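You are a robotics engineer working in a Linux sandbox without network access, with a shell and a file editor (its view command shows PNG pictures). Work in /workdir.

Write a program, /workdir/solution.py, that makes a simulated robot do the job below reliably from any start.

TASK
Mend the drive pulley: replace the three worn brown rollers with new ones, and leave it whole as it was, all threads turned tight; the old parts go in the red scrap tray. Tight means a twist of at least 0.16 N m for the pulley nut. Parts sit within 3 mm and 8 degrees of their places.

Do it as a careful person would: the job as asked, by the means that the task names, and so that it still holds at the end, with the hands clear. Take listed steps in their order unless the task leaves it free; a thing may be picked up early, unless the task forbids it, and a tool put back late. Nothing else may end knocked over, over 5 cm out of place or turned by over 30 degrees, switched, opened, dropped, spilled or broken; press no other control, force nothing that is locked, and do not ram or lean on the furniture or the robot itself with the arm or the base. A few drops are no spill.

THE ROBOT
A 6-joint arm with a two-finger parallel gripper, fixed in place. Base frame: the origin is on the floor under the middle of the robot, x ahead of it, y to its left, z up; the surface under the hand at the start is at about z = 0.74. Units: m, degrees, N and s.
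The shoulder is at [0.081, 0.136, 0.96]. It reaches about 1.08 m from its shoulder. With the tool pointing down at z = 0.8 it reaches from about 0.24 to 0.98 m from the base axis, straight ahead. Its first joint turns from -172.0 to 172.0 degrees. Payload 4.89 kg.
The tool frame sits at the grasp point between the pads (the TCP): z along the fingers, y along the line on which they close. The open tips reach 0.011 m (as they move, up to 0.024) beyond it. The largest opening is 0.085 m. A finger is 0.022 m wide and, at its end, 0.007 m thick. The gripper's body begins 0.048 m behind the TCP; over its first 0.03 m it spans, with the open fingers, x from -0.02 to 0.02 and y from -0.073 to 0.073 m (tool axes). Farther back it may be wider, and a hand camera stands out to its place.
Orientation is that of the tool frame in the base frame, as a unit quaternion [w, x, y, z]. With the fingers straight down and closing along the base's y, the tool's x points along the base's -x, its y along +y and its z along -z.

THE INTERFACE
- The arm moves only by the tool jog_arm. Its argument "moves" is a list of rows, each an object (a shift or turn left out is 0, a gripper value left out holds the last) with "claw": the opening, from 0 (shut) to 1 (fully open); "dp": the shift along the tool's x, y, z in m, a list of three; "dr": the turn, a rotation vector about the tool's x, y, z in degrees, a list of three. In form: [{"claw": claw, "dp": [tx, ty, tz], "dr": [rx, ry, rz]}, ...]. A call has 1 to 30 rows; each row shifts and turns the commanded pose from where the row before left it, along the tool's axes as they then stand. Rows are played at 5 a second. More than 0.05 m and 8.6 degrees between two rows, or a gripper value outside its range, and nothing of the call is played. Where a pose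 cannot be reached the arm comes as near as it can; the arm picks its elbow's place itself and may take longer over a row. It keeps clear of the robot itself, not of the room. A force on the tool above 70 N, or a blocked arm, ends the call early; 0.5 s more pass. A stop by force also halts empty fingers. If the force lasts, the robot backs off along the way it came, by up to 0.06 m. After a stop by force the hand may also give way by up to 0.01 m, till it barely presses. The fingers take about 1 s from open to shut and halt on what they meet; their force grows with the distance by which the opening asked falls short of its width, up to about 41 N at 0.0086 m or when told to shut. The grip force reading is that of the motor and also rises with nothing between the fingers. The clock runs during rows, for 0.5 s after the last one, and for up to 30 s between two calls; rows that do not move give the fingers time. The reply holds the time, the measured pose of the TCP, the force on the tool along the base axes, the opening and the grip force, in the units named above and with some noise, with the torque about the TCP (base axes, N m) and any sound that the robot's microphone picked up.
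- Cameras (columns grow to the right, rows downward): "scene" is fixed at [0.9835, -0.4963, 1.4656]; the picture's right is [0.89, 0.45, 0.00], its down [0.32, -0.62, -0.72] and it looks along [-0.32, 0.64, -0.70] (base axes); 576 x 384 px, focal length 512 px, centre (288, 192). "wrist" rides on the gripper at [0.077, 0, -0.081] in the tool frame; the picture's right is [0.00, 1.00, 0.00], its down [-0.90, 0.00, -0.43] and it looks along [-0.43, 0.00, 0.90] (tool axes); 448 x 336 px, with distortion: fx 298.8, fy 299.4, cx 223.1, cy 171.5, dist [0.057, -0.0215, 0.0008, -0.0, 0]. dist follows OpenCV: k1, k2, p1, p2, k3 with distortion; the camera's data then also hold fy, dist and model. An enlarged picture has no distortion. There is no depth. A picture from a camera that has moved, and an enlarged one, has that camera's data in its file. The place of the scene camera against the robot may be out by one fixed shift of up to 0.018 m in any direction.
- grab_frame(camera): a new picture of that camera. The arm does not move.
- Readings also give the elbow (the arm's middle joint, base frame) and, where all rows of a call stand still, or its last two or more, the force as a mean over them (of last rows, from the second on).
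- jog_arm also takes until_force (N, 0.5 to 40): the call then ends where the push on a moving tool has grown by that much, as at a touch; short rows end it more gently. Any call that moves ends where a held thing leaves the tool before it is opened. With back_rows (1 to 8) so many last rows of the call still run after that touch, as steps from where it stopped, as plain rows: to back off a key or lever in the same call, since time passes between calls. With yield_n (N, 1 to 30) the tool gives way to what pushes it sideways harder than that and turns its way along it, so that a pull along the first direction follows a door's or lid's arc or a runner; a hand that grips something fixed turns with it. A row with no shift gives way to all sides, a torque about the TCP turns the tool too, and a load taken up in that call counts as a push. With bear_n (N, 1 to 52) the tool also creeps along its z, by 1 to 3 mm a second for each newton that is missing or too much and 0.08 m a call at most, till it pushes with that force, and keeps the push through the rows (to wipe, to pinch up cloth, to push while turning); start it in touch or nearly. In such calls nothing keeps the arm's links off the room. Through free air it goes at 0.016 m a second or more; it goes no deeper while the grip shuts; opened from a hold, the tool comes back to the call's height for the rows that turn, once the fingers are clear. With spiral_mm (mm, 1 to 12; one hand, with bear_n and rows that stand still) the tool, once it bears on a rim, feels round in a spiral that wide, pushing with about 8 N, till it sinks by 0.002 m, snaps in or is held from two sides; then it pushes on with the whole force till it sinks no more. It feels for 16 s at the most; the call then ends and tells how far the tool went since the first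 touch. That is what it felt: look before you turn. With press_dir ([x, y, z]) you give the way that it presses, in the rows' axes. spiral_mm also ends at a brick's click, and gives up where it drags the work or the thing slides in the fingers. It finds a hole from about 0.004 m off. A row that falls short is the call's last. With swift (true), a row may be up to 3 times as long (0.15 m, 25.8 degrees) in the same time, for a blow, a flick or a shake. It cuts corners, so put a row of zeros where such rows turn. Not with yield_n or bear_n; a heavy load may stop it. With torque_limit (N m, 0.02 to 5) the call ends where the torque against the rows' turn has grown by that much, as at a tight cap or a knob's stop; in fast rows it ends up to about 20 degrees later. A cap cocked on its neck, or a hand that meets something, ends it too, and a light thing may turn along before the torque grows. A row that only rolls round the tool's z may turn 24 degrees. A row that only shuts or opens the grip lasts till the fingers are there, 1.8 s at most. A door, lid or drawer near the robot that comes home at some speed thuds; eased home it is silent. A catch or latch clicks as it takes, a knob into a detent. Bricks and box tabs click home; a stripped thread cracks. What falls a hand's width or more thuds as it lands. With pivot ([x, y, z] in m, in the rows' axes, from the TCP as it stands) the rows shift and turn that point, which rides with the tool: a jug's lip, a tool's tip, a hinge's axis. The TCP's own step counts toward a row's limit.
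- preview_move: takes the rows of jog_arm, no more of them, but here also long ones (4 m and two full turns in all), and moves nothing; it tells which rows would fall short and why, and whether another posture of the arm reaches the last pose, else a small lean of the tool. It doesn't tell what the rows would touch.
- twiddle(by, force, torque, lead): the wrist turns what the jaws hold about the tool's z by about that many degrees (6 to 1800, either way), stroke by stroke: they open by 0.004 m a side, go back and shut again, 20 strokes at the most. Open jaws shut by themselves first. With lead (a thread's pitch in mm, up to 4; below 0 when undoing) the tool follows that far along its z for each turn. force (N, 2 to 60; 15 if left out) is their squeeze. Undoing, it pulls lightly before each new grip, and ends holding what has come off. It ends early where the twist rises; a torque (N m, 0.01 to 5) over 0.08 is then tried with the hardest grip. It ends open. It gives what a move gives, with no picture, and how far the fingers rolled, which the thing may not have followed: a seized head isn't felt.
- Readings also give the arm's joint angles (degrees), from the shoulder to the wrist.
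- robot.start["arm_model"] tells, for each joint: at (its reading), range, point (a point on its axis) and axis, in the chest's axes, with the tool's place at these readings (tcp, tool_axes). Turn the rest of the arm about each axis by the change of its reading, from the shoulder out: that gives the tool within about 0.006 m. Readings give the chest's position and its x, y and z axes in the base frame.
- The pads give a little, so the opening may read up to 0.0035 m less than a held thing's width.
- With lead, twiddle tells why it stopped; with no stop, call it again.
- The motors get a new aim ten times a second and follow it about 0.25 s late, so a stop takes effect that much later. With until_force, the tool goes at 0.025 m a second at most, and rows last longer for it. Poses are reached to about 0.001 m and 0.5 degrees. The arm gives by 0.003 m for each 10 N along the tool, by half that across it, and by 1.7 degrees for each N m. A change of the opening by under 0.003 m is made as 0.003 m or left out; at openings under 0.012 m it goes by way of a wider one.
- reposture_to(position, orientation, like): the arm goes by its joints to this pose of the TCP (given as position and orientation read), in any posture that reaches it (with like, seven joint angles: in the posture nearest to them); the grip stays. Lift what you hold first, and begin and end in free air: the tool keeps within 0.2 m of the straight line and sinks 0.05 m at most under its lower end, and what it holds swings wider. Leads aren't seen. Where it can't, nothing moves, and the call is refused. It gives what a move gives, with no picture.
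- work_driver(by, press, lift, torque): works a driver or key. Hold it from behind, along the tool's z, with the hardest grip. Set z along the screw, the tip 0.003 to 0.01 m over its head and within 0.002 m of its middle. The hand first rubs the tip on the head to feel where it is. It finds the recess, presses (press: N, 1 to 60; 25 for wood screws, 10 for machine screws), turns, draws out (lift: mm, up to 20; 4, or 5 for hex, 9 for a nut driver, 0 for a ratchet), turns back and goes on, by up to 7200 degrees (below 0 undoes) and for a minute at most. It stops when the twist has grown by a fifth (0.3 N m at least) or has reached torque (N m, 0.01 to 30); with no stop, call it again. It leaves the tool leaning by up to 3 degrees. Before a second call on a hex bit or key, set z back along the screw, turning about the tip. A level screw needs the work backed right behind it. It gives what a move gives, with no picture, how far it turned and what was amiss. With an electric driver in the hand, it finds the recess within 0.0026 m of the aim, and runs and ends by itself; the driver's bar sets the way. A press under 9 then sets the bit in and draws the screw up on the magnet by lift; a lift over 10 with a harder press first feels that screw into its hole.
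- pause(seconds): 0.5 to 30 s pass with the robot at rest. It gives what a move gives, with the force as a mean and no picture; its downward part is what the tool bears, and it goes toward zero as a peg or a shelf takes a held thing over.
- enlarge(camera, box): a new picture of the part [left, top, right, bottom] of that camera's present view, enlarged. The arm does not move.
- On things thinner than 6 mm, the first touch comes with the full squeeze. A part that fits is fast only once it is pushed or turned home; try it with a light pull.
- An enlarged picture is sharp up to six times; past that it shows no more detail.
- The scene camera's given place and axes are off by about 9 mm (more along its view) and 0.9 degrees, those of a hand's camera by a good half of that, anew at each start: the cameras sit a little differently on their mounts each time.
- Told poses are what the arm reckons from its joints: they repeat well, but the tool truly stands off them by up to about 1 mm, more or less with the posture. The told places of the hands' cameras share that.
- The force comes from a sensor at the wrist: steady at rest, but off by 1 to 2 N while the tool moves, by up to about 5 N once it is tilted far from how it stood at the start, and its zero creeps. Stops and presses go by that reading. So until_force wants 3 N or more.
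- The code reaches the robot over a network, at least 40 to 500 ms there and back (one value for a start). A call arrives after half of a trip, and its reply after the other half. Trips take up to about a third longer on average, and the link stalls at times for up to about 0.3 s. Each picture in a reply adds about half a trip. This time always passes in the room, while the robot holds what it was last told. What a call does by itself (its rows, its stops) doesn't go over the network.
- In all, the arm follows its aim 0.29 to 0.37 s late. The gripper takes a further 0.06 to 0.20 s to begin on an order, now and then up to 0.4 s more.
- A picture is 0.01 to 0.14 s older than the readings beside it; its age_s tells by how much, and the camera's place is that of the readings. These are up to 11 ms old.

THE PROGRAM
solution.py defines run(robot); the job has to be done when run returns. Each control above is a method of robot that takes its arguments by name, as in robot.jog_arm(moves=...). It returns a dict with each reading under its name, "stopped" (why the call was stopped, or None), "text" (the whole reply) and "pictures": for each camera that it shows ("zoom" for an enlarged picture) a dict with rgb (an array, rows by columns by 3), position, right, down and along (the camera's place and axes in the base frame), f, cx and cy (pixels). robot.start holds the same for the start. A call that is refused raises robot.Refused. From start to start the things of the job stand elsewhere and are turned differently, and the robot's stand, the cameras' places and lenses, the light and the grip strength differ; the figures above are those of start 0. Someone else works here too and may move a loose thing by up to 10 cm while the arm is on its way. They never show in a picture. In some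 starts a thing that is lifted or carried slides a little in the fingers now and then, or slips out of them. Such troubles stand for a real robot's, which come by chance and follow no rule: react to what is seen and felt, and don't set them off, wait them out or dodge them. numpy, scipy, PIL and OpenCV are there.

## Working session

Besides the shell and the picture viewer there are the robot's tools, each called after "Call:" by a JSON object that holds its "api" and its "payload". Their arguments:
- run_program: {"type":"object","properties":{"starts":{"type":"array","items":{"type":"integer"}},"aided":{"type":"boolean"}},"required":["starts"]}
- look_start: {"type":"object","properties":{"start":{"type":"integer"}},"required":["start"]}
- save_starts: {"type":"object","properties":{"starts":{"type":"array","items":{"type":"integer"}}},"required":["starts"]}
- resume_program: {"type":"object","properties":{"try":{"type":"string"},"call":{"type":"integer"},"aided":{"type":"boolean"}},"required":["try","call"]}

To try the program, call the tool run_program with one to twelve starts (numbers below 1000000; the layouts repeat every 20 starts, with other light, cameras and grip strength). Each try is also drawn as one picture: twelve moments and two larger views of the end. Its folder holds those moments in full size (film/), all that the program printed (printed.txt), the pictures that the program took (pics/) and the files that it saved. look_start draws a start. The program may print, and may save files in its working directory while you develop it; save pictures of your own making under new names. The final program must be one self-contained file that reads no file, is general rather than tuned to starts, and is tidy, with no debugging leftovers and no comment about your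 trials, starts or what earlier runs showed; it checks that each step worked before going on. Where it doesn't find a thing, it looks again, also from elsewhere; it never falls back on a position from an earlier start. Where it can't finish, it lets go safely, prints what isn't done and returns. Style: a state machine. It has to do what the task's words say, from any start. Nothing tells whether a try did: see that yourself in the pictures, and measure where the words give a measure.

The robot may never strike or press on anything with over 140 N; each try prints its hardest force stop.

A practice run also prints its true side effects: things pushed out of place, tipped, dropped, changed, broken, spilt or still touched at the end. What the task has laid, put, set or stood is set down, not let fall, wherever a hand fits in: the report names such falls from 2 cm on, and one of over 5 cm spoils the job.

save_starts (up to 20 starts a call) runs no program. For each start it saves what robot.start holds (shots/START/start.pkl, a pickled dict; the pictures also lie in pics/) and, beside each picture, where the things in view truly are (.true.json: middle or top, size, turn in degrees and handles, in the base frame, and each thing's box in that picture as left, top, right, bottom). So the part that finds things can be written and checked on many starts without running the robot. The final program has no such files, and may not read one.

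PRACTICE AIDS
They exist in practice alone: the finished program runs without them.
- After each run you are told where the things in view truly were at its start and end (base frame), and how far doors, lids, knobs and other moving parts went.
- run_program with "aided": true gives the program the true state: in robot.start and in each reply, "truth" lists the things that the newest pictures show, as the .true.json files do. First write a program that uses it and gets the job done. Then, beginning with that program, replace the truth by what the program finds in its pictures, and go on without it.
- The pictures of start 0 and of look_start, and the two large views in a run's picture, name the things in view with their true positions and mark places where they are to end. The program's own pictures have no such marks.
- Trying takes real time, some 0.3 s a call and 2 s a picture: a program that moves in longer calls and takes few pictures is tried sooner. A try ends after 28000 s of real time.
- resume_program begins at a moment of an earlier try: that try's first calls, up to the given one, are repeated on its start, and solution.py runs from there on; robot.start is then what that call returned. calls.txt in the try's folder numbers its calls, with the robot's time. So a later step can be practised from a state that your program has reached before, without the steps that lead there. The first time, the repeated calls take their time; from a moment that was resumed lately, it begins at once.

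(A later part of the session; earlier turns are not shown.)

```bash
cd /workdir; ls; ls runs | tail -20; wc -l src/*.py; cat dev/mk.sh
```

```text
__pycache__
dev
main.py
pics
runs
shots
solution.py
src
src_v012
src_v014
src_v025
src_v028
start0
028_start47704
028_start58125
028_start66026
028_start71937
028_start83248
028_start99259
029_start120
029_start121
029_start122
029_start123
029_start124
029_start125
030_start125
031_start125
032_start120
032_start121
032_start122
032_start123
032_start124
032_start125
  189 src/a_geometry.py
  141 src/b_parts.py
  292 src/c_vision.py
  228 src/d_robot.py
  790 src/e_job.py
 1640 total
#!/bin/bash
# mk.sh [STOP_AT] [VERBOSE]   builds solution.py with the development wrapper; mk.sh final builds it without
cd /workdir; cat src/[a-z]_*.py > main.py
if [ "$1" = final ]; then cp main.py solution.py; else { cat main.py; echo; echo "STOP_AT='$1'; VERBOSE=${2:-0}; DROPS=${3:-0}; SEED=${4:-0}"; cat dev/wrap.py; } > solution.py; fi
python3 -m py_compile solution.py && wc -l main.py
```

```bash
cd /workdir; cat src/e_job.py
```

```text
# ----------------------------------------------------------------------------------------------------------- the job

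HIGH, LOW, TRAVEL = 320.0, 160.0, 136.0     # heights of the TCP over the bench: overview, close view, carrying
TRIES = 15                                  # at one step
SETBACKS = 6                                # bumps and failed checks in all


@dataclass(eq=False)
class Part:
    kind: Kind
    pose: Pose = None           # where it was last seen or set down
    seat: Pose = None           # its place on the pulley
    seated: bool = False
    spot: np.ndarray = None     # the place on the mat that is kept for it


@dataclass(eq=False)
class Step:
    part: Part
    goal: str                   # 'mat', 'tray' or 'pulley'
    tries: int = 0
    misses: tuple = ()          # the tool's poses in which it did not get the part, or not set it down

    def __str__(self):
        return f'{self.part.kind.name} to the {self.goal}'


@dataclass
class Hold:
    tool: Pose
    cost: float = 0.0
    width: float = 0.0          # of the part between the fingers
    opening: float = 0.0
    aside: float = None         # if the part cannot be fitted from this hold: the tilt at which it is set down anew


def sits(pose, seat):
    return length(pose.p - seat.p) < 3 and length(np.cross(pose.z, seat.z)) < math.sin(math.radians(7))


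def holds_on(kind, pose):
    """The ways to take a part: as it is fitted, or so as to bring it nearer or to topple it the right way up."""
    def hold(y, z, tilt, width, depth):
        tool = Pose.from_axes(pose.p, y, z).turned(y * tilt)
        return tool.moved(-tool.z * (tip_reach(width) - depth))

    if kind.rolls:
        axes = [(y, unit(y * y[2] - Z)) for y in (pose.z, -pose.z)]
    else:
        z = pose.z if kind.two_way and pose.z[2] < 0 else -pose.z
        z = -Z if angle_between(z, -Z) < 6 else z
        axes = [(unit(np.cross(z, pose.R @ bearing(spin))), z) for spin in np.arange(90, 450, kind.period or 30)]
    for y, z in axes if misfit(kind, pose.z) < (40 if kind.radius < 20 else 65) else ():
        for tilt in 0, 15, -15, 28, -28:
            tool = hold(y, z, tilt, kind.width, kind.depth - (0 if kind.rolls else abs(tilt) / 7))
            yield Hold(tool, 15 * abs(tilt), kind.width, kind.opening, None if kind.rolls else tilt or None)
    if kind.radius < 20:
        across = unit(np.cross(Z, pose.z))
        for y in (across, -across) if abs(pose.z[2]) < 0.9 else map(bearing, range(0, 360, 30)):
            for tilt, aside in (0, 0), (25, 25), (-25, -25), (-25, 45), (0, 48), (45, -25):
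                after = misfit(kind, turn(y * (aside - tilt)) @ pose.z)
                if after < topple_angle(kind) - 8 or 90 < after < misfit(kind, pose.z) - 65:
                    tool = hold(y, -Z, tilt, 2 * kind.radius, 1.5)
                    yield Hold(tool, 300 + 2 * abs(tilt) + 3 * after, 2 * kind.radius, 2 * kind.radius + 9, aside)


def makeshift_holds(kind, pose):
    """Holds of any turn and depth, good only for getting a small part out of a tight place."""
    surface = join(ring(kind.radius, height) for height in np.linspace(-kind.half, kind.half, 11)).at(pose).points
    square = Pose.from_axes(pose.p, unit(level(pose.z) + 0.01 * X), -Z)
    for yaw, lean, tilt in product(range(0, 360, 15), (0, 12, -12), (0, 20, -20)):
        tool = Pose(pose.p, square.R @ turn(Z * yaw) @ turn(X * lean + Y * tilt))
        x, y, z = tool.inverse().apply(surface).T
        width, skew = np.ptp(y), abs(wrap(angle_between(tool.y, pose.z), 90))
        for shift, depth in product((0, 5, -5), (1.5, -1, -3.5)):
            out_of_reach = width - np.ptp(np.append(y[(abs(x - shift) < 10) & (z < depth - 1.5)], 0))
            if out_of_reach < 2.5 and skew < 35:
                cost = 600 + 150 * out_of_reach + 5 * skew + 8 * abs(shift) - 15 * depth + 2 * math.hypot(lean, tilt)
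                place = tool.moved(tool.x * shift - tool.z * (tip_reach(width) - depth))
                yield Hold(place, cost, width, width + 4, 0.0)


class Job:
    """The state machine: each state is a method that does one thing, checks it, and returns the next state."""

    def __init__(self, robot):
        self.robot = robot
        self.arm = Arm(robot)
        self.eyes = Eyes(robot, self.arm)
        self.bench = BENCH
        self.pulley = None
        self.mat = None
        self.overviews = []
        self.nut, self.spacer, self.plate, self.tray = (Part(kind) for kind in (NUT, SPACER, PLATE, TRAY))
        self.parts = [self.nut, self.spacer, self.plate, self.tray]
        self.rollers, self.scrapped = [], []    # those that belong in the pulley, and those that are in the tray
        self.steps = [Step(part, 'mat') for part in (self.nut, self.spacer, self.plate)]
        self.stages = [('open the pulley', self.inspect), ('change the rollers', self.check_rollers),
                       ('close the pulley and tighten its nut', self.check_all)]    # each ends with a check
        self.setbacks = 0
        self.threaded = True                    # the nut is on its thread
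        self.first_shot = None                  # the shot in which the present part was found
        self.hold = None                        # how it is taken
        self.held = None                        # its pose in the tool's frame
        self.aim = None                         # the tool's pose for setting it down
        self.idle_push = 0.0                    # the force reading with nothing touched

    def run(self):
        state = self.find_pulley
        while state:
            try:
                state = state()
            except Slipped:
                state = self.after_slip
            except Bumped:
                state = self.after_bump
            except (Stuck, self.robot.Refused) as reason:
                state = self.when_stuck(reason)

    @property
    def step(self):
        return self.steps[0]

    @property
    def part(self):
        return self.steps[0].part

    def count_try(self):
        self.step.tries += 1
        if self.step.tries > TRIES:
            raise Stuck(f'too many tries at bringing the {self.step}')

    def count_setback(self, what):
        self.setbacks += 1
        if self.setbacks > SETBACKS:
            raise Stuck(what)

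    # ------------------------------------------------------------------------------------------------- what is where

    def look(self, target, height, half, roll=None, slant=8.0):
        """Go to that height over the target and take a shot of it."""
        roll = np.clip(roll_of(self.arm.pose), -100, 100) if roll is None else roll
        view = self.eyes.viewpoint(target, self.bench + height, roll, slant)
        self.arm.travel(view, self.bench + TRAVEL, opening=FULL_OPENING, settle=True)
        return self.eyes.wrist(target, half)

    def surroundings(self, part):
        """The solids of all known things but this one."""
        others = [other.kind.shape.at(other.pose) for other in self.parts if other is not part and other.pose]
        return join([HOUSING.at(self.pulley), *others]).plain()

    def pockets(self):
        """The poses of rollers in the six pockets."""
        return [Pose.from_axes(self.pulley.p + POCKET_RADIUS * out + POCKET_HEIGHT * Z, Z, np.cross(Z, out))
                for out in map(bearing, self.pulley.yaw + np.arange(0, 360, 60))]

    def in_pocket(self, pose):
        return any(sits(pose, pocket) for pocket in self.pockets())

    def over_pulley(self, place, margin=0.0):
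        return length(level(place - self.pulley.p)) < RIM_RADIUS + margin

    def in_tray(self, place):
        return np.all(np.abs(self.tray.pose.inverse().apply(place)) < (60, 50, 25))

    def taken(self, place, part):
        """Whether another small part is known to be at that place."""
        others = [other for other in self.parts
                  if other is not part and other.pose and max(other.kind.radius, part.kind.radius) < 20]
        return any(length((other.pose.p - place) * (1, 1, other.kind is not part.kind)) < 11 for other in others)

    def free_spot(self, part):
        others = [other for other in self.parts if other is not part]
        filled = [(other.pose.p, 1.4 * other.kind.radius) for other in others if other.pose]
        filled += [(other.spot, 1.4 * other.kind.radius) for other in others if other.spot is not None]
        for place in self.mat.free_places(part.kind.radius + 8, filled):
            if within_reach(tool_pose(place + Z * 60, 0)):
                return place
        raise Stuck(f'there is no room on the mat for the {part.kind.name}')

    def hints(self, part, shots, centre, half):
        """Places where the shots show something like the part, the likeliest first."""
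        kind, found = part.kind, []
        for shot in shots:
            found += spots(shot, kind, np.append(centre[:2], self.bench + kind.half + 4), half, 8)
            if part is not self.tray and self.over_pulley(centre, half):
                floor = PLATE.seat - 4.7 if self.plate.seated else POCKET_HEIGHT if kind.radius < 20 else RIM_TOP + 10
                found += spots(shot, kind, self.pulley.p + Z * (floor + kind.half + 4), RIM_RADIUS + kind.radius, 8)
        places = []
        for _, place in sorted(found, key=lambda spot: -spot[0]):
            new = all(length(place - other) > 1.5 * kind.radius for other in places)
            on_top, within = place[2] > self.bench + 30, self.over_pulley(place)
            if new and on_top == within and not self.taken(place, part) and self.mat.near(place):
                places.append(place)
        return places

    def sightings(self, part):
        """Places to look at for the part, each with the height to look from: where it was, then wherever it seems."""
        centre = part.pose.p if part.pose else self.pulley.p
        if part.pose:
            yield centre, TRAVEL if part.kind.radius < 20 else LOW + 36
        else:
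            yield from ((place, HIGH) for place in self.hints(part, self.overviews, centre, 360)[:2])
        for roll, half in (0, 140), (0, 400), (120, 400), (-120, 400):
            shot = self.look(centre, HIGH, half, roll, 20)
            yield from ((place, HIGH) for place in self.hints(part, [shot], centre, half)[:3])
        yield from ((place, HIGH) for place in self.hints(part, [self.eyes.scene()], self.pulley.p, 500)[:3])

    def candidates(self, part, shot, place):
        """Coverage, pose and shot for each thing near that place that may be the part."""
        kind, hiders = part.kind, self.surroundings(part)
        if part.pose and length(part.pose.p - place) < 1:
            yield *match_turned(shot, kind, part.pose, 5, ON_A_LEVEL, hiders), shot
        for spot in self.hints(part, [shot], place, kind.radius + 30)[:2]:
            close = self.eyes.wrist(spot, 1.4 * kind.radius + 10)
            for pocket in self.pockets() if kind.rolls else ():
                if length(level(pocket.p - spot)) < 10:
                    yield *match(close, kind.shape, [pocket], 2, ON_A_LEVEL, hiders), close
            floor, span = spot[2] - kind.half - 4, 4 + kind.radius / 4
            for turns, spread in (resting_turns(kind), LYING), (leaning_turns(kind), ANYWHERE):
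                poses = [Pose(close.on_level(close.project(spot), floor + rest_height(kind, R)), R) for R in turns]
                coverage, pose = match(close, kind.shape, poses, span, spread, hiders)
                if coverage > FAINT:
                    yield *match_turned(close, kind, pose, 2, spread, hiders), close

    def recognise(self, part, shot, place):
        """If the part shows near that place, note its pose and return the shot that shows it best."""
        best = SEEN, None, None
        for coverage, pose, close in self.candidates(part, shot, place):
            if coverage > best[0] and close.colour_share(part.kind, pose) > TINGE and not self.taken(pose.p, part):
                best = coverage + 0.1, pose, close
                if coverage > SURE:
                    break
        if best[1]:
            self.note(part, best[1])
        return best[2]

    def find(self, part, roll=None):
        """Look for the part until it is seen, note its pose, and return the shot."""
        for place, height in self.sightings(part):
            shot = self.recognise(part, self.look(place, height, part.kind.radius + 35, roll), place)
            if shot:
                return shot
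        raise Stuck(f'the {part.kind.name} is nowhere to be seen')

    def look_into_tray(self):
        """Find the tray and the scrapped rollers in it, and return those that do not show there."""
        shot = self.find(self.tray)
        places = [place for _, place in spots(shot, WORN, self.tray.pose.p + Z * TRAY_FLOOR, 60, len(self.scrapped))]
        return [roller for roller in self.scrapped
                if not any(self.recognise(roller, shot, place) for place in [roller.pose.p, *places])]

    def note(self, part, pose):
        """Take the pose as the part's, turned as nearly like its last one as its symmetry allows."""
        period = part.kind.period
        if part.pose and period:
            options = [Pose(pose.p, pose.R @ turn(Z * spin)) for spin in np.arange(0, 360, period)]
            pose = min(options, key=lambda option: angle_between(option.x, part.pose.x))
        if part is self.tray:
            for roller in self.scrapped:
                roller.pose = pose * part.pose.inverse() * roller.pose
        part.pose = pose

    def feel_top(self):
        """Touch the top of the nut, and tell how much higher it is than expected."""
        touch = tool_pose(self.pulley.p + Z * (NUT.seat + NUT.half + tip_reach(0)), 0)
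        self.arm.travel(touch.moved(Z * 22), self.bench + TRAVEL, opening=0)
        left = self.arm.feel(touch, 10, force=3.0)
        self.arm.move(touch.moved(Z * 25))
        if left is None:
            raise Stuck('the pulley nut is not where the pictures show it')
        return left

    # ------------------------------------------------------------------------------------------------------ the stages

    def find_pulley(self):
        middle = np.append(SHOULDER[:2], self.bench + PLATE.seat)
        guesses = [place for _, place in spots(self.eyes.scene(), PULLEY, middle, 950, 3)]
        for guess in guesses + [middle + 650 * bearing(angle) for angle in (0, -30, 30, -60, 60, -90, 90)]:
            shot = self.look(guess, HIGH, 300, 0, 20)
            for _, place in spots(shot, PULLEY, guess, 300, 2):
                coverage, pose = match_afar(self.look(place, HIGH, 80, 0, 20), PULLEY, Pose(place), 25, LYING)
                if coverage > SEEN - 0.1:
                    self.pulley = Pose.upright(np.append(pose.p[:2], self.bench), pose.yaw)
                    return self.survey
        raise Stuck('the drive pulley is nowhere to be seen')

    def calibrate(self, close):
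        """Correct the poses of the pulley and the wrist camera together; tell how well the close shots then agree."""
< truncated lines 291-486 >
....hold.opening)
        left = self.arm.feel(tool, 0) or 0.0
        deep = left < (2.5 if part.seated else 3.5)
        shallow = not deep and not part.seated and self.step.misses and left < rest_height(part.kind, part.pose.R)
        if (deep or shallow) and self.close_on_part():
            if part is self.nut and self.threaded:
                return self.unscrew if self.step.goal == 'mat' else self.screw_on
            return self.set_aside if shallow and self.hold.aside is None else self.carry
        self.step.misses += (tool,)
        if part.kind.rolls and len(self.step.misses) > 1:
            part.seated = False
        self.arm.move(self.hover(tool))
        wedged = part.kind.rolls and len(self.step.misses) % 3 == 0 and not self.in_pocket(part.pose)
        return self.nudge if wedged else self.locate

    def nudge(self):
        """With the shut fingers on its top, tip a wedged roller the way it leans, or roll it to where there is room."""
        part, pose, around = self.part, self.part.pose, self.surroundings(self.part)
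        lean = unit(level(pose.z * np.sign(pose.z[2])) + 0.01 * X)
        ways = [lean] if misfit(part.kind, pose.z) > 30 else [np.cross(Z, lean), np.cross(lean, Z)]
        way = max(ways, key=lambda way: around.distance(pose.p + np.outer((12, 18), way) + 4 * Z))
        top = pose.p + Z * (rest_height(part.kind, pose.R) + tip_reach(0))
        holds = [Hold(Pose.from_axes(top, side * np.cross(Z, way), -Z).moved(way * ahead), abs(ahead))
                 for side in (1, -1) for ahead in (0, 5, -5)]
        tool = self.roomiest(holds, 0).tool
        self.arm.travel(self.hover(tool), self.bench + TRAVEL, opening=0)
        if self.arm.feel(tool, 8) is not None:
            self.arm.play([{'dp': (way @ self.arm.pose.R / 1000).tolist()}] * 14, bear_n=4.0)
        self.arm.move(self.hover(self.arm.pose))
        return self.locate

    # ------------------------------------------------------------------------------------------------- setting it down

    @property
    def goal(self):
        """Where the held part goes next."""
        return self.step.goal if self.hold.aside is None or self.step.goal == 'tray' else 'aside'

    def holds_at_seat(self):
        """The ways to bring the held part into its seat: one for each turn that its symmetry allows."""
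        kind, seat = self.part.kind, self.part.seat
        for spin in np.arange(0, 360, 180 if kind.rolls else kind.period or 30):
            if kind.period:
                tool = Pose(seat.p, seat.R @ turn(Z * spin) @ self.held.R.T)
            else:
                tool = Pose.from_axes(seat.p, turn(Z * spin) @ (seat.z if kind.rolls else Y), -Z)
            axis = tool.R @ self.held.z
            tool = tool.turned(swing(axis, seat.z * np.sign(axis @ seat.z)))
            yield Hold(tool.moved(-tool.R @ self.held.p), 150 if kind is PLATE and spin else 0)

    def holds_over(self, floor, tilts):
        """The ways to set the held part on that place."""
        for yaw in range(0, 360, 30):
            for tilt in tilts:
                R = Pose.from_axes(floor, bearing(yaw), -Z).R @ turn(Y * tilt)
                middle = floor + Z * rest_height(self.part.kind, R @ self.held.R)
                yield Hold(Pose(middle - R @ self.held.p, R), 10 * abs(tilt))

    def place_in_tray(self):
        """The nearest place on the tray's floor that is clear of what lies there and of what the hand has met."""
        self.look_into_tray()
        filled = [roller.pose.p for roller in self.scrapped] + [miss.p for miss in self.step.misses]

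        def merit(place):
            return min([30] + [length(level(place - other)) for other in filled]) - length(place - SHOULDER) / 100

        places = [self.tray.pose.apply(np.array([x, y, 0.0])) for x in (-32, 0, 32) for y in (-18, 18)]
        return np.append(max(places, key=merit)[:2], self.bench + TRAY_FLOOR)

    def carry(self):
        """Lift the part clear and bring it over its goal."""
        part, here = self.part, self.arm.pose
        part.seated = False
        if here.p[2] < self.bench + TRAVEL - 3:
            self.arm.move(drawn_in(here.raised_to(self.bench + TRAVEL + 2)))
        if self.goal == 'pulley':
            holds = self.holds_at_seat()
        elif self.goal == 'tray':
            holds = self.holds_over(self.place_in_tray(), range(-30, 31, 10))
        else:
            part.spot = self.free_spot(part) if part.spot is None else part.spot
            holds = self.holds_over(part.spot, [self.hold.aside or 0])
        roll = -ROLL_LIMIT if part is self.nut and self.goal == 'pulley' else 0.0
        self.aim = self.roomiest(holds, self.arm.width + 5, roll).tool
        over = self.aim.moved(-self.aim.z * 28)
        if self.goal == 'pulley' and not part.kind.rolls:
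            over = self.aim.moved(Z * (SHAFT_TOP + 8 + part.kind.half - part.kind.seat))
        self.arm.travel(over, self.bench + TRAVEL, settle=True)
        return self.align if self.goal == 'pulley' else self.set_down

    def set_aside(self):
        """Have the held part set on the mat, to be taken anew."""
        self.hold.aside = 0.0
        return self.carry

    def align(self):
        """See how the part sits in the fingers, where it may have slid, and line it up with its seat."""
        kind, tool = self.part.kind, self.arm.pose
        expected, hiders = tool * self.held, self.surroundings(self.part)
        shot = self.eyes.wrist(expected.p, kind.radius + 12)
        coverage, pose = match(shot, kind.shape, [expected], 1, (0.7, 0.4, 0.3, 0.3, 0.5, 2), hiders, tool.R)
        for slide in () if kind.rolls else (0, 3, 6):
            other = match_turned(shot, kind, expected.moved(tool.z * slide), 6, (4, 0.5, 3, 1, 10, 5), hiders, tool.R)
            if other[0] > coverage + 0.04:
                coverage, pose = other
        if coverage > FAINT:
            self.held = tool.inverse() * pose
        if misfit(kind, pose.z) > 8 or coverage < SEEN - 0.1 and not kind.rolls:
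            return self.set_aside
        self.aim = min((hold.tool for hold in self.holds_at_seat()), key=lambda aim: angle_between(aim.x, self.aim.x))
        return self.start_nut if kind is NUT else self.fit_in

    def feel_for_seat(self, aim, beyond, slack, force):
        """Lower the held part straight down, shifting it a little where it lands early; tell whether it got there."""
        for x, y in (0, 0), (0, 1), (0, -1), (1, 0), (-1, 0), (2, 0), (-2, 0):
            self.idle_push = self.arm.push
            left = self.arm.feel(aim.moved(0.9 * level(x * aim.x + y * aim.y)), beyond, force, -Z)
            if left is not None and left < slack:
                return True
            self.arm.move(self.arm.pose.moved(Z * 6))
        return False

    def fit_in(self):
        kind = self.part.kind
        if self.feel_for_seat(self.aim, 7, 4.0 if kind.rolls else 2.2, 4.5 if kind.rolls else 7.0):
            return self.release
        return self.set_aside

    def set_down(self):
        part = self.part
        left = self.arm.feel(self.aim, 8, 4.5)
        if left is not None and left < 8:
            return self.release
        self.count_try()
        if self.goal == 'tray':
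            self.step.misses += (self.aim,)
        else:
            self.mat.block(part.spot, part.kind.radius + 10)
            part.spot = None
        return self.carry

    def release(self):
        """Let go, draw back, and see that the part lies where it should."""
        part, kind, goal = self.part, self.part.kind, self.goal
        part.pose = self.arm.pose * self.held
        self.arm.open(self.arm.width + (4.5 if goal == 'pulley' and kind.rolls else 9))
        self.arm.move(self.hover(self.arm.pose), settle=True)
        if goal == 'aside':
            return self.locate
        shot = self.eyes.wrist(part.pose.p, kind.radius + 14)
        expected = part.pose.raised_to((self.aim * self.held).p[2])
        coverage, pose = match_known(shot, kind, expected, 6, (4, 4, 0, 2, 2, 6), self.surroundings(part))
        if coverage > FAINT:
            self.note(part, pose)
        if goal == 'pulley':
            part.seated = coverage > FAINT and sits(pose, part.seat)
            return self.step_done if part.seated else self.locate
        if goal == 'tray':
            if shot.colour_share(TRAY, part.pose) < 0.4:
                return self.locate
            self.scrapped.append(part)
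        return self.step_done

    # --------------------------------------------------------------------------------------------------------- the nut

    def stroke(self, roll, step, axis=Z, **options):
        """Turn the held nut along its thread up to that roll, and follow its pose; tell whether it got there."""
        before = roll_of(self.arm.pose)
        whole = self.arm.play(screw_rows(roll - before, step, axis), **options)
        turned = roll_of(self.arm.pose) - before
        self.nut.pose = self.nut.pose.turned(-Z * turned).moved(-Z * PITCH * turned / 360)
        return whole

    def on_thread(self):
        """Pull lightly at the held nut, and tell whether the thread holds it."""
        height = self.arm.pose.p[2]
        for pulls in range(1, 7):
            self.arm.play([{'dp': [0.0, 0.0, -0.002]}] + still(1))
            if self.arm.pose.p[2] > height + 2.5:
                break
            if self.arm.push < self.idle_push - 3.0:
                self.arm.play([{'dp': [0.0, 0.0, 0.002 * min(pulls, 2)]}])
                return True
        return False

    def leave_nut(self):
        self.arm.open(NUT.opening)
        self.arm.move(self.hover(self.arm.pose))

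    def regrip(self):
        """Open, turn the hand back, and take the nut anew; tell whether it is held by its flats."""
        self.arm.open(NUT.opening)
        self.hold = self.best_hold()
        self.arm.move(self.hold.tool)
        if self.close_on_part():
            return True
        self.arm.move(self.hover(self.hold.tool))
        return False

    def unscrew(self):
        self.stroke(-ROLL_LIMIT, 23)
        self.threaded = self.on_thread()
        if not self.threaded:
            return self.carry
        if self.nut.pose.p[2] > self.bench + SHAFT_TOP + 2 * NUT.half:
            raise Stuck('the pulley nut does not come off')
        return self.unscrew if self.regrip() else self.locate

    def start_nut(self):
        """Rest the nut on the end of the thread and turn it till the thread holds it."""
        aim = self.aim.moved(Z * THREAD_LENGTH)
        for _ in range(3):
            if not self.feel_for_seat(aim, 4, 2.0, 4.0):
                break
            self.nut.pose = Pose(self.nut.seat.p + Z * THREAD_LENGTH, (self.arm.pose * self.held).R)
            self.arm.play([{'dp': [0.0, 0.0, 0.001]}])
            self.stroke(ROLL_LIMIT, 8, -self.held.z, pivot=(self.held.p / 1000).tolist(), torque_limit=0.15)
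            self.threaded = self.nut.seated = self.on_thread()
            if self.threaded:
                self.nut.pose = Pose.upright(self.nut.pose.p, self.nut.pose.yaw)
                return self.screw_on if self.regrip() else self.locate
            self.arm.move(self.arm.pose.moved(Z * 8), aim.moved(Z * 12))
        return self.set_aside

    def screw_on(self):
        gap = self.nut.pose.p[2] - self.nut.seat.p[2]
        if gap < -4:
            raise Stuck('the pulley nut turns without getting tight')
        if self.stroke(ROLL_LIMIT, 23 if gap > 2.2 else 8, torque_limit=0.1 if gap < 3 else 0.15):
            return self.screw_on if self.regrip() else self.locate
        if self.nut.pose.p[2] - self.nut.seat.p[2] < 3:
            return self.tighten
        self.count_setback('the pulley nut binds on its thread')
        self.steps.insert(0, Step(self.nut, 'mat'))
        return self.unscrew if self.regrip() else self.locate

    def tighten(self):
        """Turn on in small steps till the twist is well over the least that counts as tight."""
        if roll_of(self.arm.pose) > ROLL_LIMIT - 60 and not self.regrip():
            return self.locate
        last = 0.0
        for _ in range(18):
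            self.stroke(roll_of(self.arm.pose) + 3, 4)
            slipping = self.arm.width > self.arm.grip + 1.0
            if min(last, self.arm.twist) > (1.3 * TIGHT if slipping else TIGHTEN_TO):
                self.leave_nut()
                return self.step_done
            last = self.arm.twist
        return self.screw_on if self.regrip() else self.locate

    # -------------------------------------------------------------------------------------------- troubles and endings

    def after_slip(self):
        """Guess where the lost part has fallen: back into its seat, or to the bench below the hand."""
        part = self.part
        pose = self.arm.pose * self.held
        if part is self.nut and self.threaded:
            self.leave_nut()
            return self.locate
        part.seated = False
        if length(level(pose.p - part.seat.p)) < 8:
            part.pose = Pose(part.seat.p + Z * (THREAD_LENGTH if part is self.nut else 0), pose.R)
        else:
            part.pose = pose.raised_to(self.bench + rest_height(part.kind, pose.R))
        return self.locate

    def after_bump(self):
        self.count_setback('the hand keeps meeting something on its way')
        self.arm.move(drawn_in(self.arm.pose.raised_to(max(self.arm.pose.p[2] + 20, self.bench + TRAVEL))))
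        if self.arm.grip:
            return self.carry
        return self.next_step if self.mat else self.find_pulley

    def when_stuck(self, reason):
        """A worn roller that has fallen into the tray may stay there if it cannot be taken again."""
        if self.steps and self.step.goal == 'tray' and not self.arm.grip and self.in_tray(self.part.pose.p):
            self.scrapped.append(self.part)
            return self.step_done
        return self.give_up(reason)

    def clear_hand(self):
        here = self.arm.pose
        self.arm.move(drawn_in(here.raised_to(max(here.p[2], self.bench + LOW + 60))))

    def finish(self):
        self.clear_hand()
        print('Done: the worn rollers are in the tray, the new ones are in, and the pulley nut is tight.')

    def give_up(self, reason):
        """Say what is not done, set down what the hand holds, and take the hand away."""
        print(f'Not finished: {reason}.')
        print('Stages not done:', '; '.join(name for name, _ in self.stages))
        print('Steps left of the first of them:', '; '.join(map(str, self.steps)) or 'its check')
        with suppress(Slipped, Bumped, Stuck, self.robot.Refused):
            if self.arm.grip and not (self.part is self.nut and self.threaded):
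                self.step.goal = 'mat'
                self.carry()
                self.arm.feel(self.aim, 10, 4.5)
            if self.arm.grip:
                self.arm.open(self.arm.width + 9)
            self.clear_hand()


def run(robot):
    Job(robot).run()
```

```bash
cd /workdir; sed -n 286,490p src/e_job.py
```

```text
                    return self.survey
        raise Stuck('the drive pulley is nowhere to be seen')

    def calibrate(self, close):
        """Correct the poses of the pulley and the wrist camera together; tell how well the close shots then agree."""
        shots, plate = close + self.overviews, self.pulley.raised_to(self.bench + PLATE.seat)
        starts = [match_afar(shot, PULLEY, plate, 25, LYING)[1] for shot in shots]
        plate, fix = fit(shots, PULLEY.shape, plate, (20, 20, 0, 0, 0, 5, 6, 6, 10, 1, 1, 1), starts=starts)
        self.pulley = plate.moved(-Z * PLATE.seat)
        self.eyes.fix *= fix
        for shot in shots:
            shot.camera *= fix
        return min(shot.coverage(PULLEY.shape, plate) for shot in close)

    def survey(self):
        """See the pulley from three sides, feel its height, and so learn where it and the wrist camera truly are."""
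        plate, close, self.overviews = self.pulley.moved(Z * PLATE.seat), [], []
        for roll, heights in (120, (HIGH, LOW)), (-120, (LOW, HIGH)), (0, (HIGH, LOW)):
            for height in heights:
                shot = self.look(plate.p, height, 300 if height == HIGH else 68, roll, 15 if height == HIGH else 24)
                (self.overviews if height == HIGH else close).append(shot)
        self.calibrate(close)
        self.bench += self.feel_top()
        if self.calibrate(close) < SURE and self.calibrate(close) < FAINT:
            self.count_setback('the views of the pulley do not agree')
            self.eyes.fix = Pose()
            return self.find_pulley
        self.mat = Mat(self.overviews, self.pulley.p)
        for part in self.plate, self.spacer, self.nut:
            part.pose = part.seat = self.pulley.moved(Z * part.kind.seat)
            part.seated, part.spot = True, self.free_spot(part)
        self.nut.pose = match_turned(close[-1], NUT, self.nut.seat, 1, ON_A_LEVEL)[1]
        return self.next_step

    def look_inside(self, roll):
        return self.look(self.pulley.p + Z * POCKET_HEIGHT, LOW, 68, roll, 10)

    def inspect(self):
        """Look into the open pulley, find the worn rollers and the tray, and plan the exchange."""
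        pockets, hiders = self.pockets(), HOUSING.at(self.pulley).plain()
        for roll in None, 60, -60:
            shot = self.look_inside(roll)
            shares = [shot.colour_share(WORN, pocket, hiders) for pocket in pockets]
            order = np.argsort(shares)[::-1]
            if shares[order[2]] > 2 * shares[order[3]] + 0.1:
                break
        else:
            raise Stuck('the worn rollers cannot be told from the others')
        self.find(self.tray)
        worn, sound = ([Part(kind, pockets[i], pockets[i], True) for i in sorted(numbers)]
                       for kind, numbers in ((WORN, order[:3]), (SOUND, order[3:])))
        new = [Part(NEW, seat=roller.seat) for roller in worn]
        self.parts += worn + sound + new
        self.rollers = sound + new
        self.steps = [Step(roller, 'tray') for roller in worn] + [Step(roller, 'pulley') for roller in new]
        return self.stage_done

    def check_rollers(self):
        """See that all six rollers lie in their pockets, and plan the closing."""
        astray = self.rollers
        for roll in None, 60, -60:
            shot = self.look_inside(roll)
            fits = [match_known(shot, one.kind, one.seat, 3, ON_A_LEVEL, self.surroundings(one)) for one in astray]
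            astray = [one for one, (coverage, pose) in zip(astray, fits)
                      if coverage < FAINT or not sits(pose, one.seat)]
            if not astray:
                self.steps = [Step(part, 'pulley') for part in (self.plate, self.spacer, self.nut)]
                return self.stage_done
        self.count_setback('a roller does not stay in its pocket')
        for roller in astray:
            roller.seated = False
            self.steps.append(Step(roller, 'pulley'))
        return self.next_step

    def check_all(self):
        """Feel that the nut stands as low as it did at first, and see that the worn rollers are still in the tray."""
        if self.feel_top() > 1.5:
            self.steps = [Step(self.nut, 'mat'), Step(self.nut, 'pulley')]
        else:
            for roller in self.look_into_tray():
                self.find(roller)
            self.steps = [Step(roller, 'tray') for roller in self.scrapped if not self.in_tray(roller.pose.p)]
            self.scrapped = [roller for roller in self.scrapped if self.in_tray(roller.pose.p)]
        if not self.steps:
            return self.finish
        self.count_setback('the work does not pass its check')
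        return self.next_step

    def next_step(self):
        return self.locate if self.steps else self.stages[0][1]

    def stage_done(self):
        self.stages.pop(0)
        return self.next_step

    def step_done(self):
        self.steps.pop(0)
        return self.next_step

    # --------------------------------------------------------------------------------------------------- taking a part

    def roomiest(self, holds, opening, roll=0.0):
        """Of the holds that the arm can get to, the cheapest, counting also roll and lack of room for the hand."""
        around, best, lowest = self.surroundings(self.part), None, math.inf

        def room(hold, tool):
            points = tool.apply(hand_points(hold.opening or opening))
            heights = points[:, 2] - self.bench
            return min(around.distance(points[heights < SHAFT_TOP + 8]), heights.min())

        holds = [hold for hold in holds if abs(roll_of(hold.tool)) < ROLL_LIMIT and within_reach(hold.tool)]
        costs = [hold.cost + abs(roll_of(hold.tool) - roll) for hold in holds]
        for cost, hold in sorted(zip(costs, holds), key=lambda pair: pair[0]):
            if cost < lowest:
                cost += np.interp(room(hold, hold.tool), (-20, -1, 0, 3), (7000, 1200, 250, 0))
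                if cost < lowest and room(hold, self.hover(hold.tool)) > 1:
                    best, lowest = hold, cost
        if not best:
            raise Stuck(f'the hand has no room to bring the {self.step}')
        return best

    def hover(self, tool):
        """The tool's pose drawn back along its axis, to where the fingers are clear of the part and of the shaft."""
        back = 30.0
        if self.over_pulley(tool.p):
            back = max(back, min(70.0, self.bench + SHAFT_TOP + 26 - tool.p[2]))
        return tool.moved(-tool.z * back)

    def best_hold(self, roll=None):
        """The hold to use on the present part; the threaded nut is taken so as to leave the wrist a long stroke."""
        part, pose = self.part, self.part.pose
        if part.seated and part.kind.rolls:     # the fingers pass between the guide fin and the next rollers
            inwards = (1.2, 2.0, 0.4)[len(self.step.misses) % 3]
            pose = pose.moved(inwards * unit(level(self.pulley.p - pose.p)))
        holds = [hold for hold in holds_on(part.kind, pose) if not (part.seated and hold.cost)]
        if part.kind.radius < 20 and not part.seated and (self.step.misses or self.over_pulley(pose.p, 25)):
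            holds += makeshift_holds(part.kind, pose)
        for hold in holds:
            hold.cost += sum(200 for miss in self.step.misses if length(miss.p - hold.tool.p) < 4
                             and abs(miss.y @ hold.tool.y) > 0.95)
        if roll is None and part is self.nut and self.threaded:
            roll = ROLL_LIMIT if self.step.goal == 'mat' else -ROLL_LIMIT
        return self.roomiest(holds, 0, roll or 0.0)

    def line_up(self, tool, opening=None):
        """Get onto the line along which the tool goes to that pose."""
        here = self.arm.pose
        over = tool.moved(-tool.z * np.clip((tool.p - here.p) @ tool.z, 20, 70))
        wider = opening and abs(opening - self.arm.width) > 2.5
        if wider or length(over.p - here.p) > 4 or length(turn_vector(over.R.T @ here.R)) > 4:
            self.arm.travel(over, self.bench + TRAVEL, opening=opening if wider else None)

    def locate(self):
        self.count_try()
        part, roll = self.part, (-100, None, 100)[self.step.tries % 3]      # each try looks from another side
        if not part.seated:
            self.first_shot = self.find(part, roll)
            if self.arm.pose.p[2] > self.bench + HIGH - 10:     # seen from afar only
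                self.first_shot = self.find(part, roll)
            part.seated = part.kind.rolls and self.in_pocket(part.pose)
        return self.approach

    def approach(self):
        """Hover over the part and take a second look, which gives its height and shows that it is still there."""
        part, kind = self.part, self.part.kind
        hold = self.best_hold()
        self.arm.travel(self.hover(hold.tool), self.bench + TRAVEL, opening=hold.opening, settle=True)
        shot, hiders = self.eyes.wrist(part.pose.p, kind.radius + 14), self.surroundings(part)
        if part.seated:
            coverage, pose = match_known(shot, kind, part.pose, 3, ON_A_LEVEL, hiders)
            if part is self.nut:
                pose = Pose(part.pose.p, pose.R)
            there = coverage > FAINT and (not kind.rolls or self.in_pocket(pose))
        else:
            coverage, pose = match_both(self.first_shot, shot, kind, part.pose, hiders)
            there = coverage > (SEEN if self.step.tries < 3 else SEEN - 0.1)
        if not there:
            part.seated = part is self.nut and self.threaded
            return self.locate
        self.note(part, pose)
        self.hold = self.best_hold(roll_of(hold.tool))
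        return self.grasp

    def close_on_part(self):
        """Shut the fingers, and tell whether they have the part as planned."""
        kind, width = self.part.kind, self.hold.width
        self.idle_push = self.arm.push
        self.arm.shut()
        least, most = (width - 1.5, width + 1.5) if width == kind.width else (2 * kind.half - 2, width + 3)
        if not least < self.arm.width < most:
            self.arm.open(max(self.hold.opening, self.arm.width + 5))
            return False
        self.arm.grip = self.arm.width
        held = self.arm.pose.inverse() * self.part.pose
        axis = Y * np.sign(held.z[1]) if kind.rolls and self.arm.width < kind.width + 1.5 else held.z * (1, 0, 1)
        self.held = held.moved(-Y * held.p[1]).turned(swing(held.z, axis))
        return True

    def grasp(self):
        part, tool = self.part, self.hold.tool
        self.line_up(tool, self.hold.opening)
        left = self.arm.feel(tool, 0) or 0.0
        deep = left < (2.5 if part.seated else 3.5)
        shallow = not deep and not part.seated and self.step.misses and left < rest_height(part.kind, part.pose.R)
        if (deep or shallow) and self.close_on_part():
```

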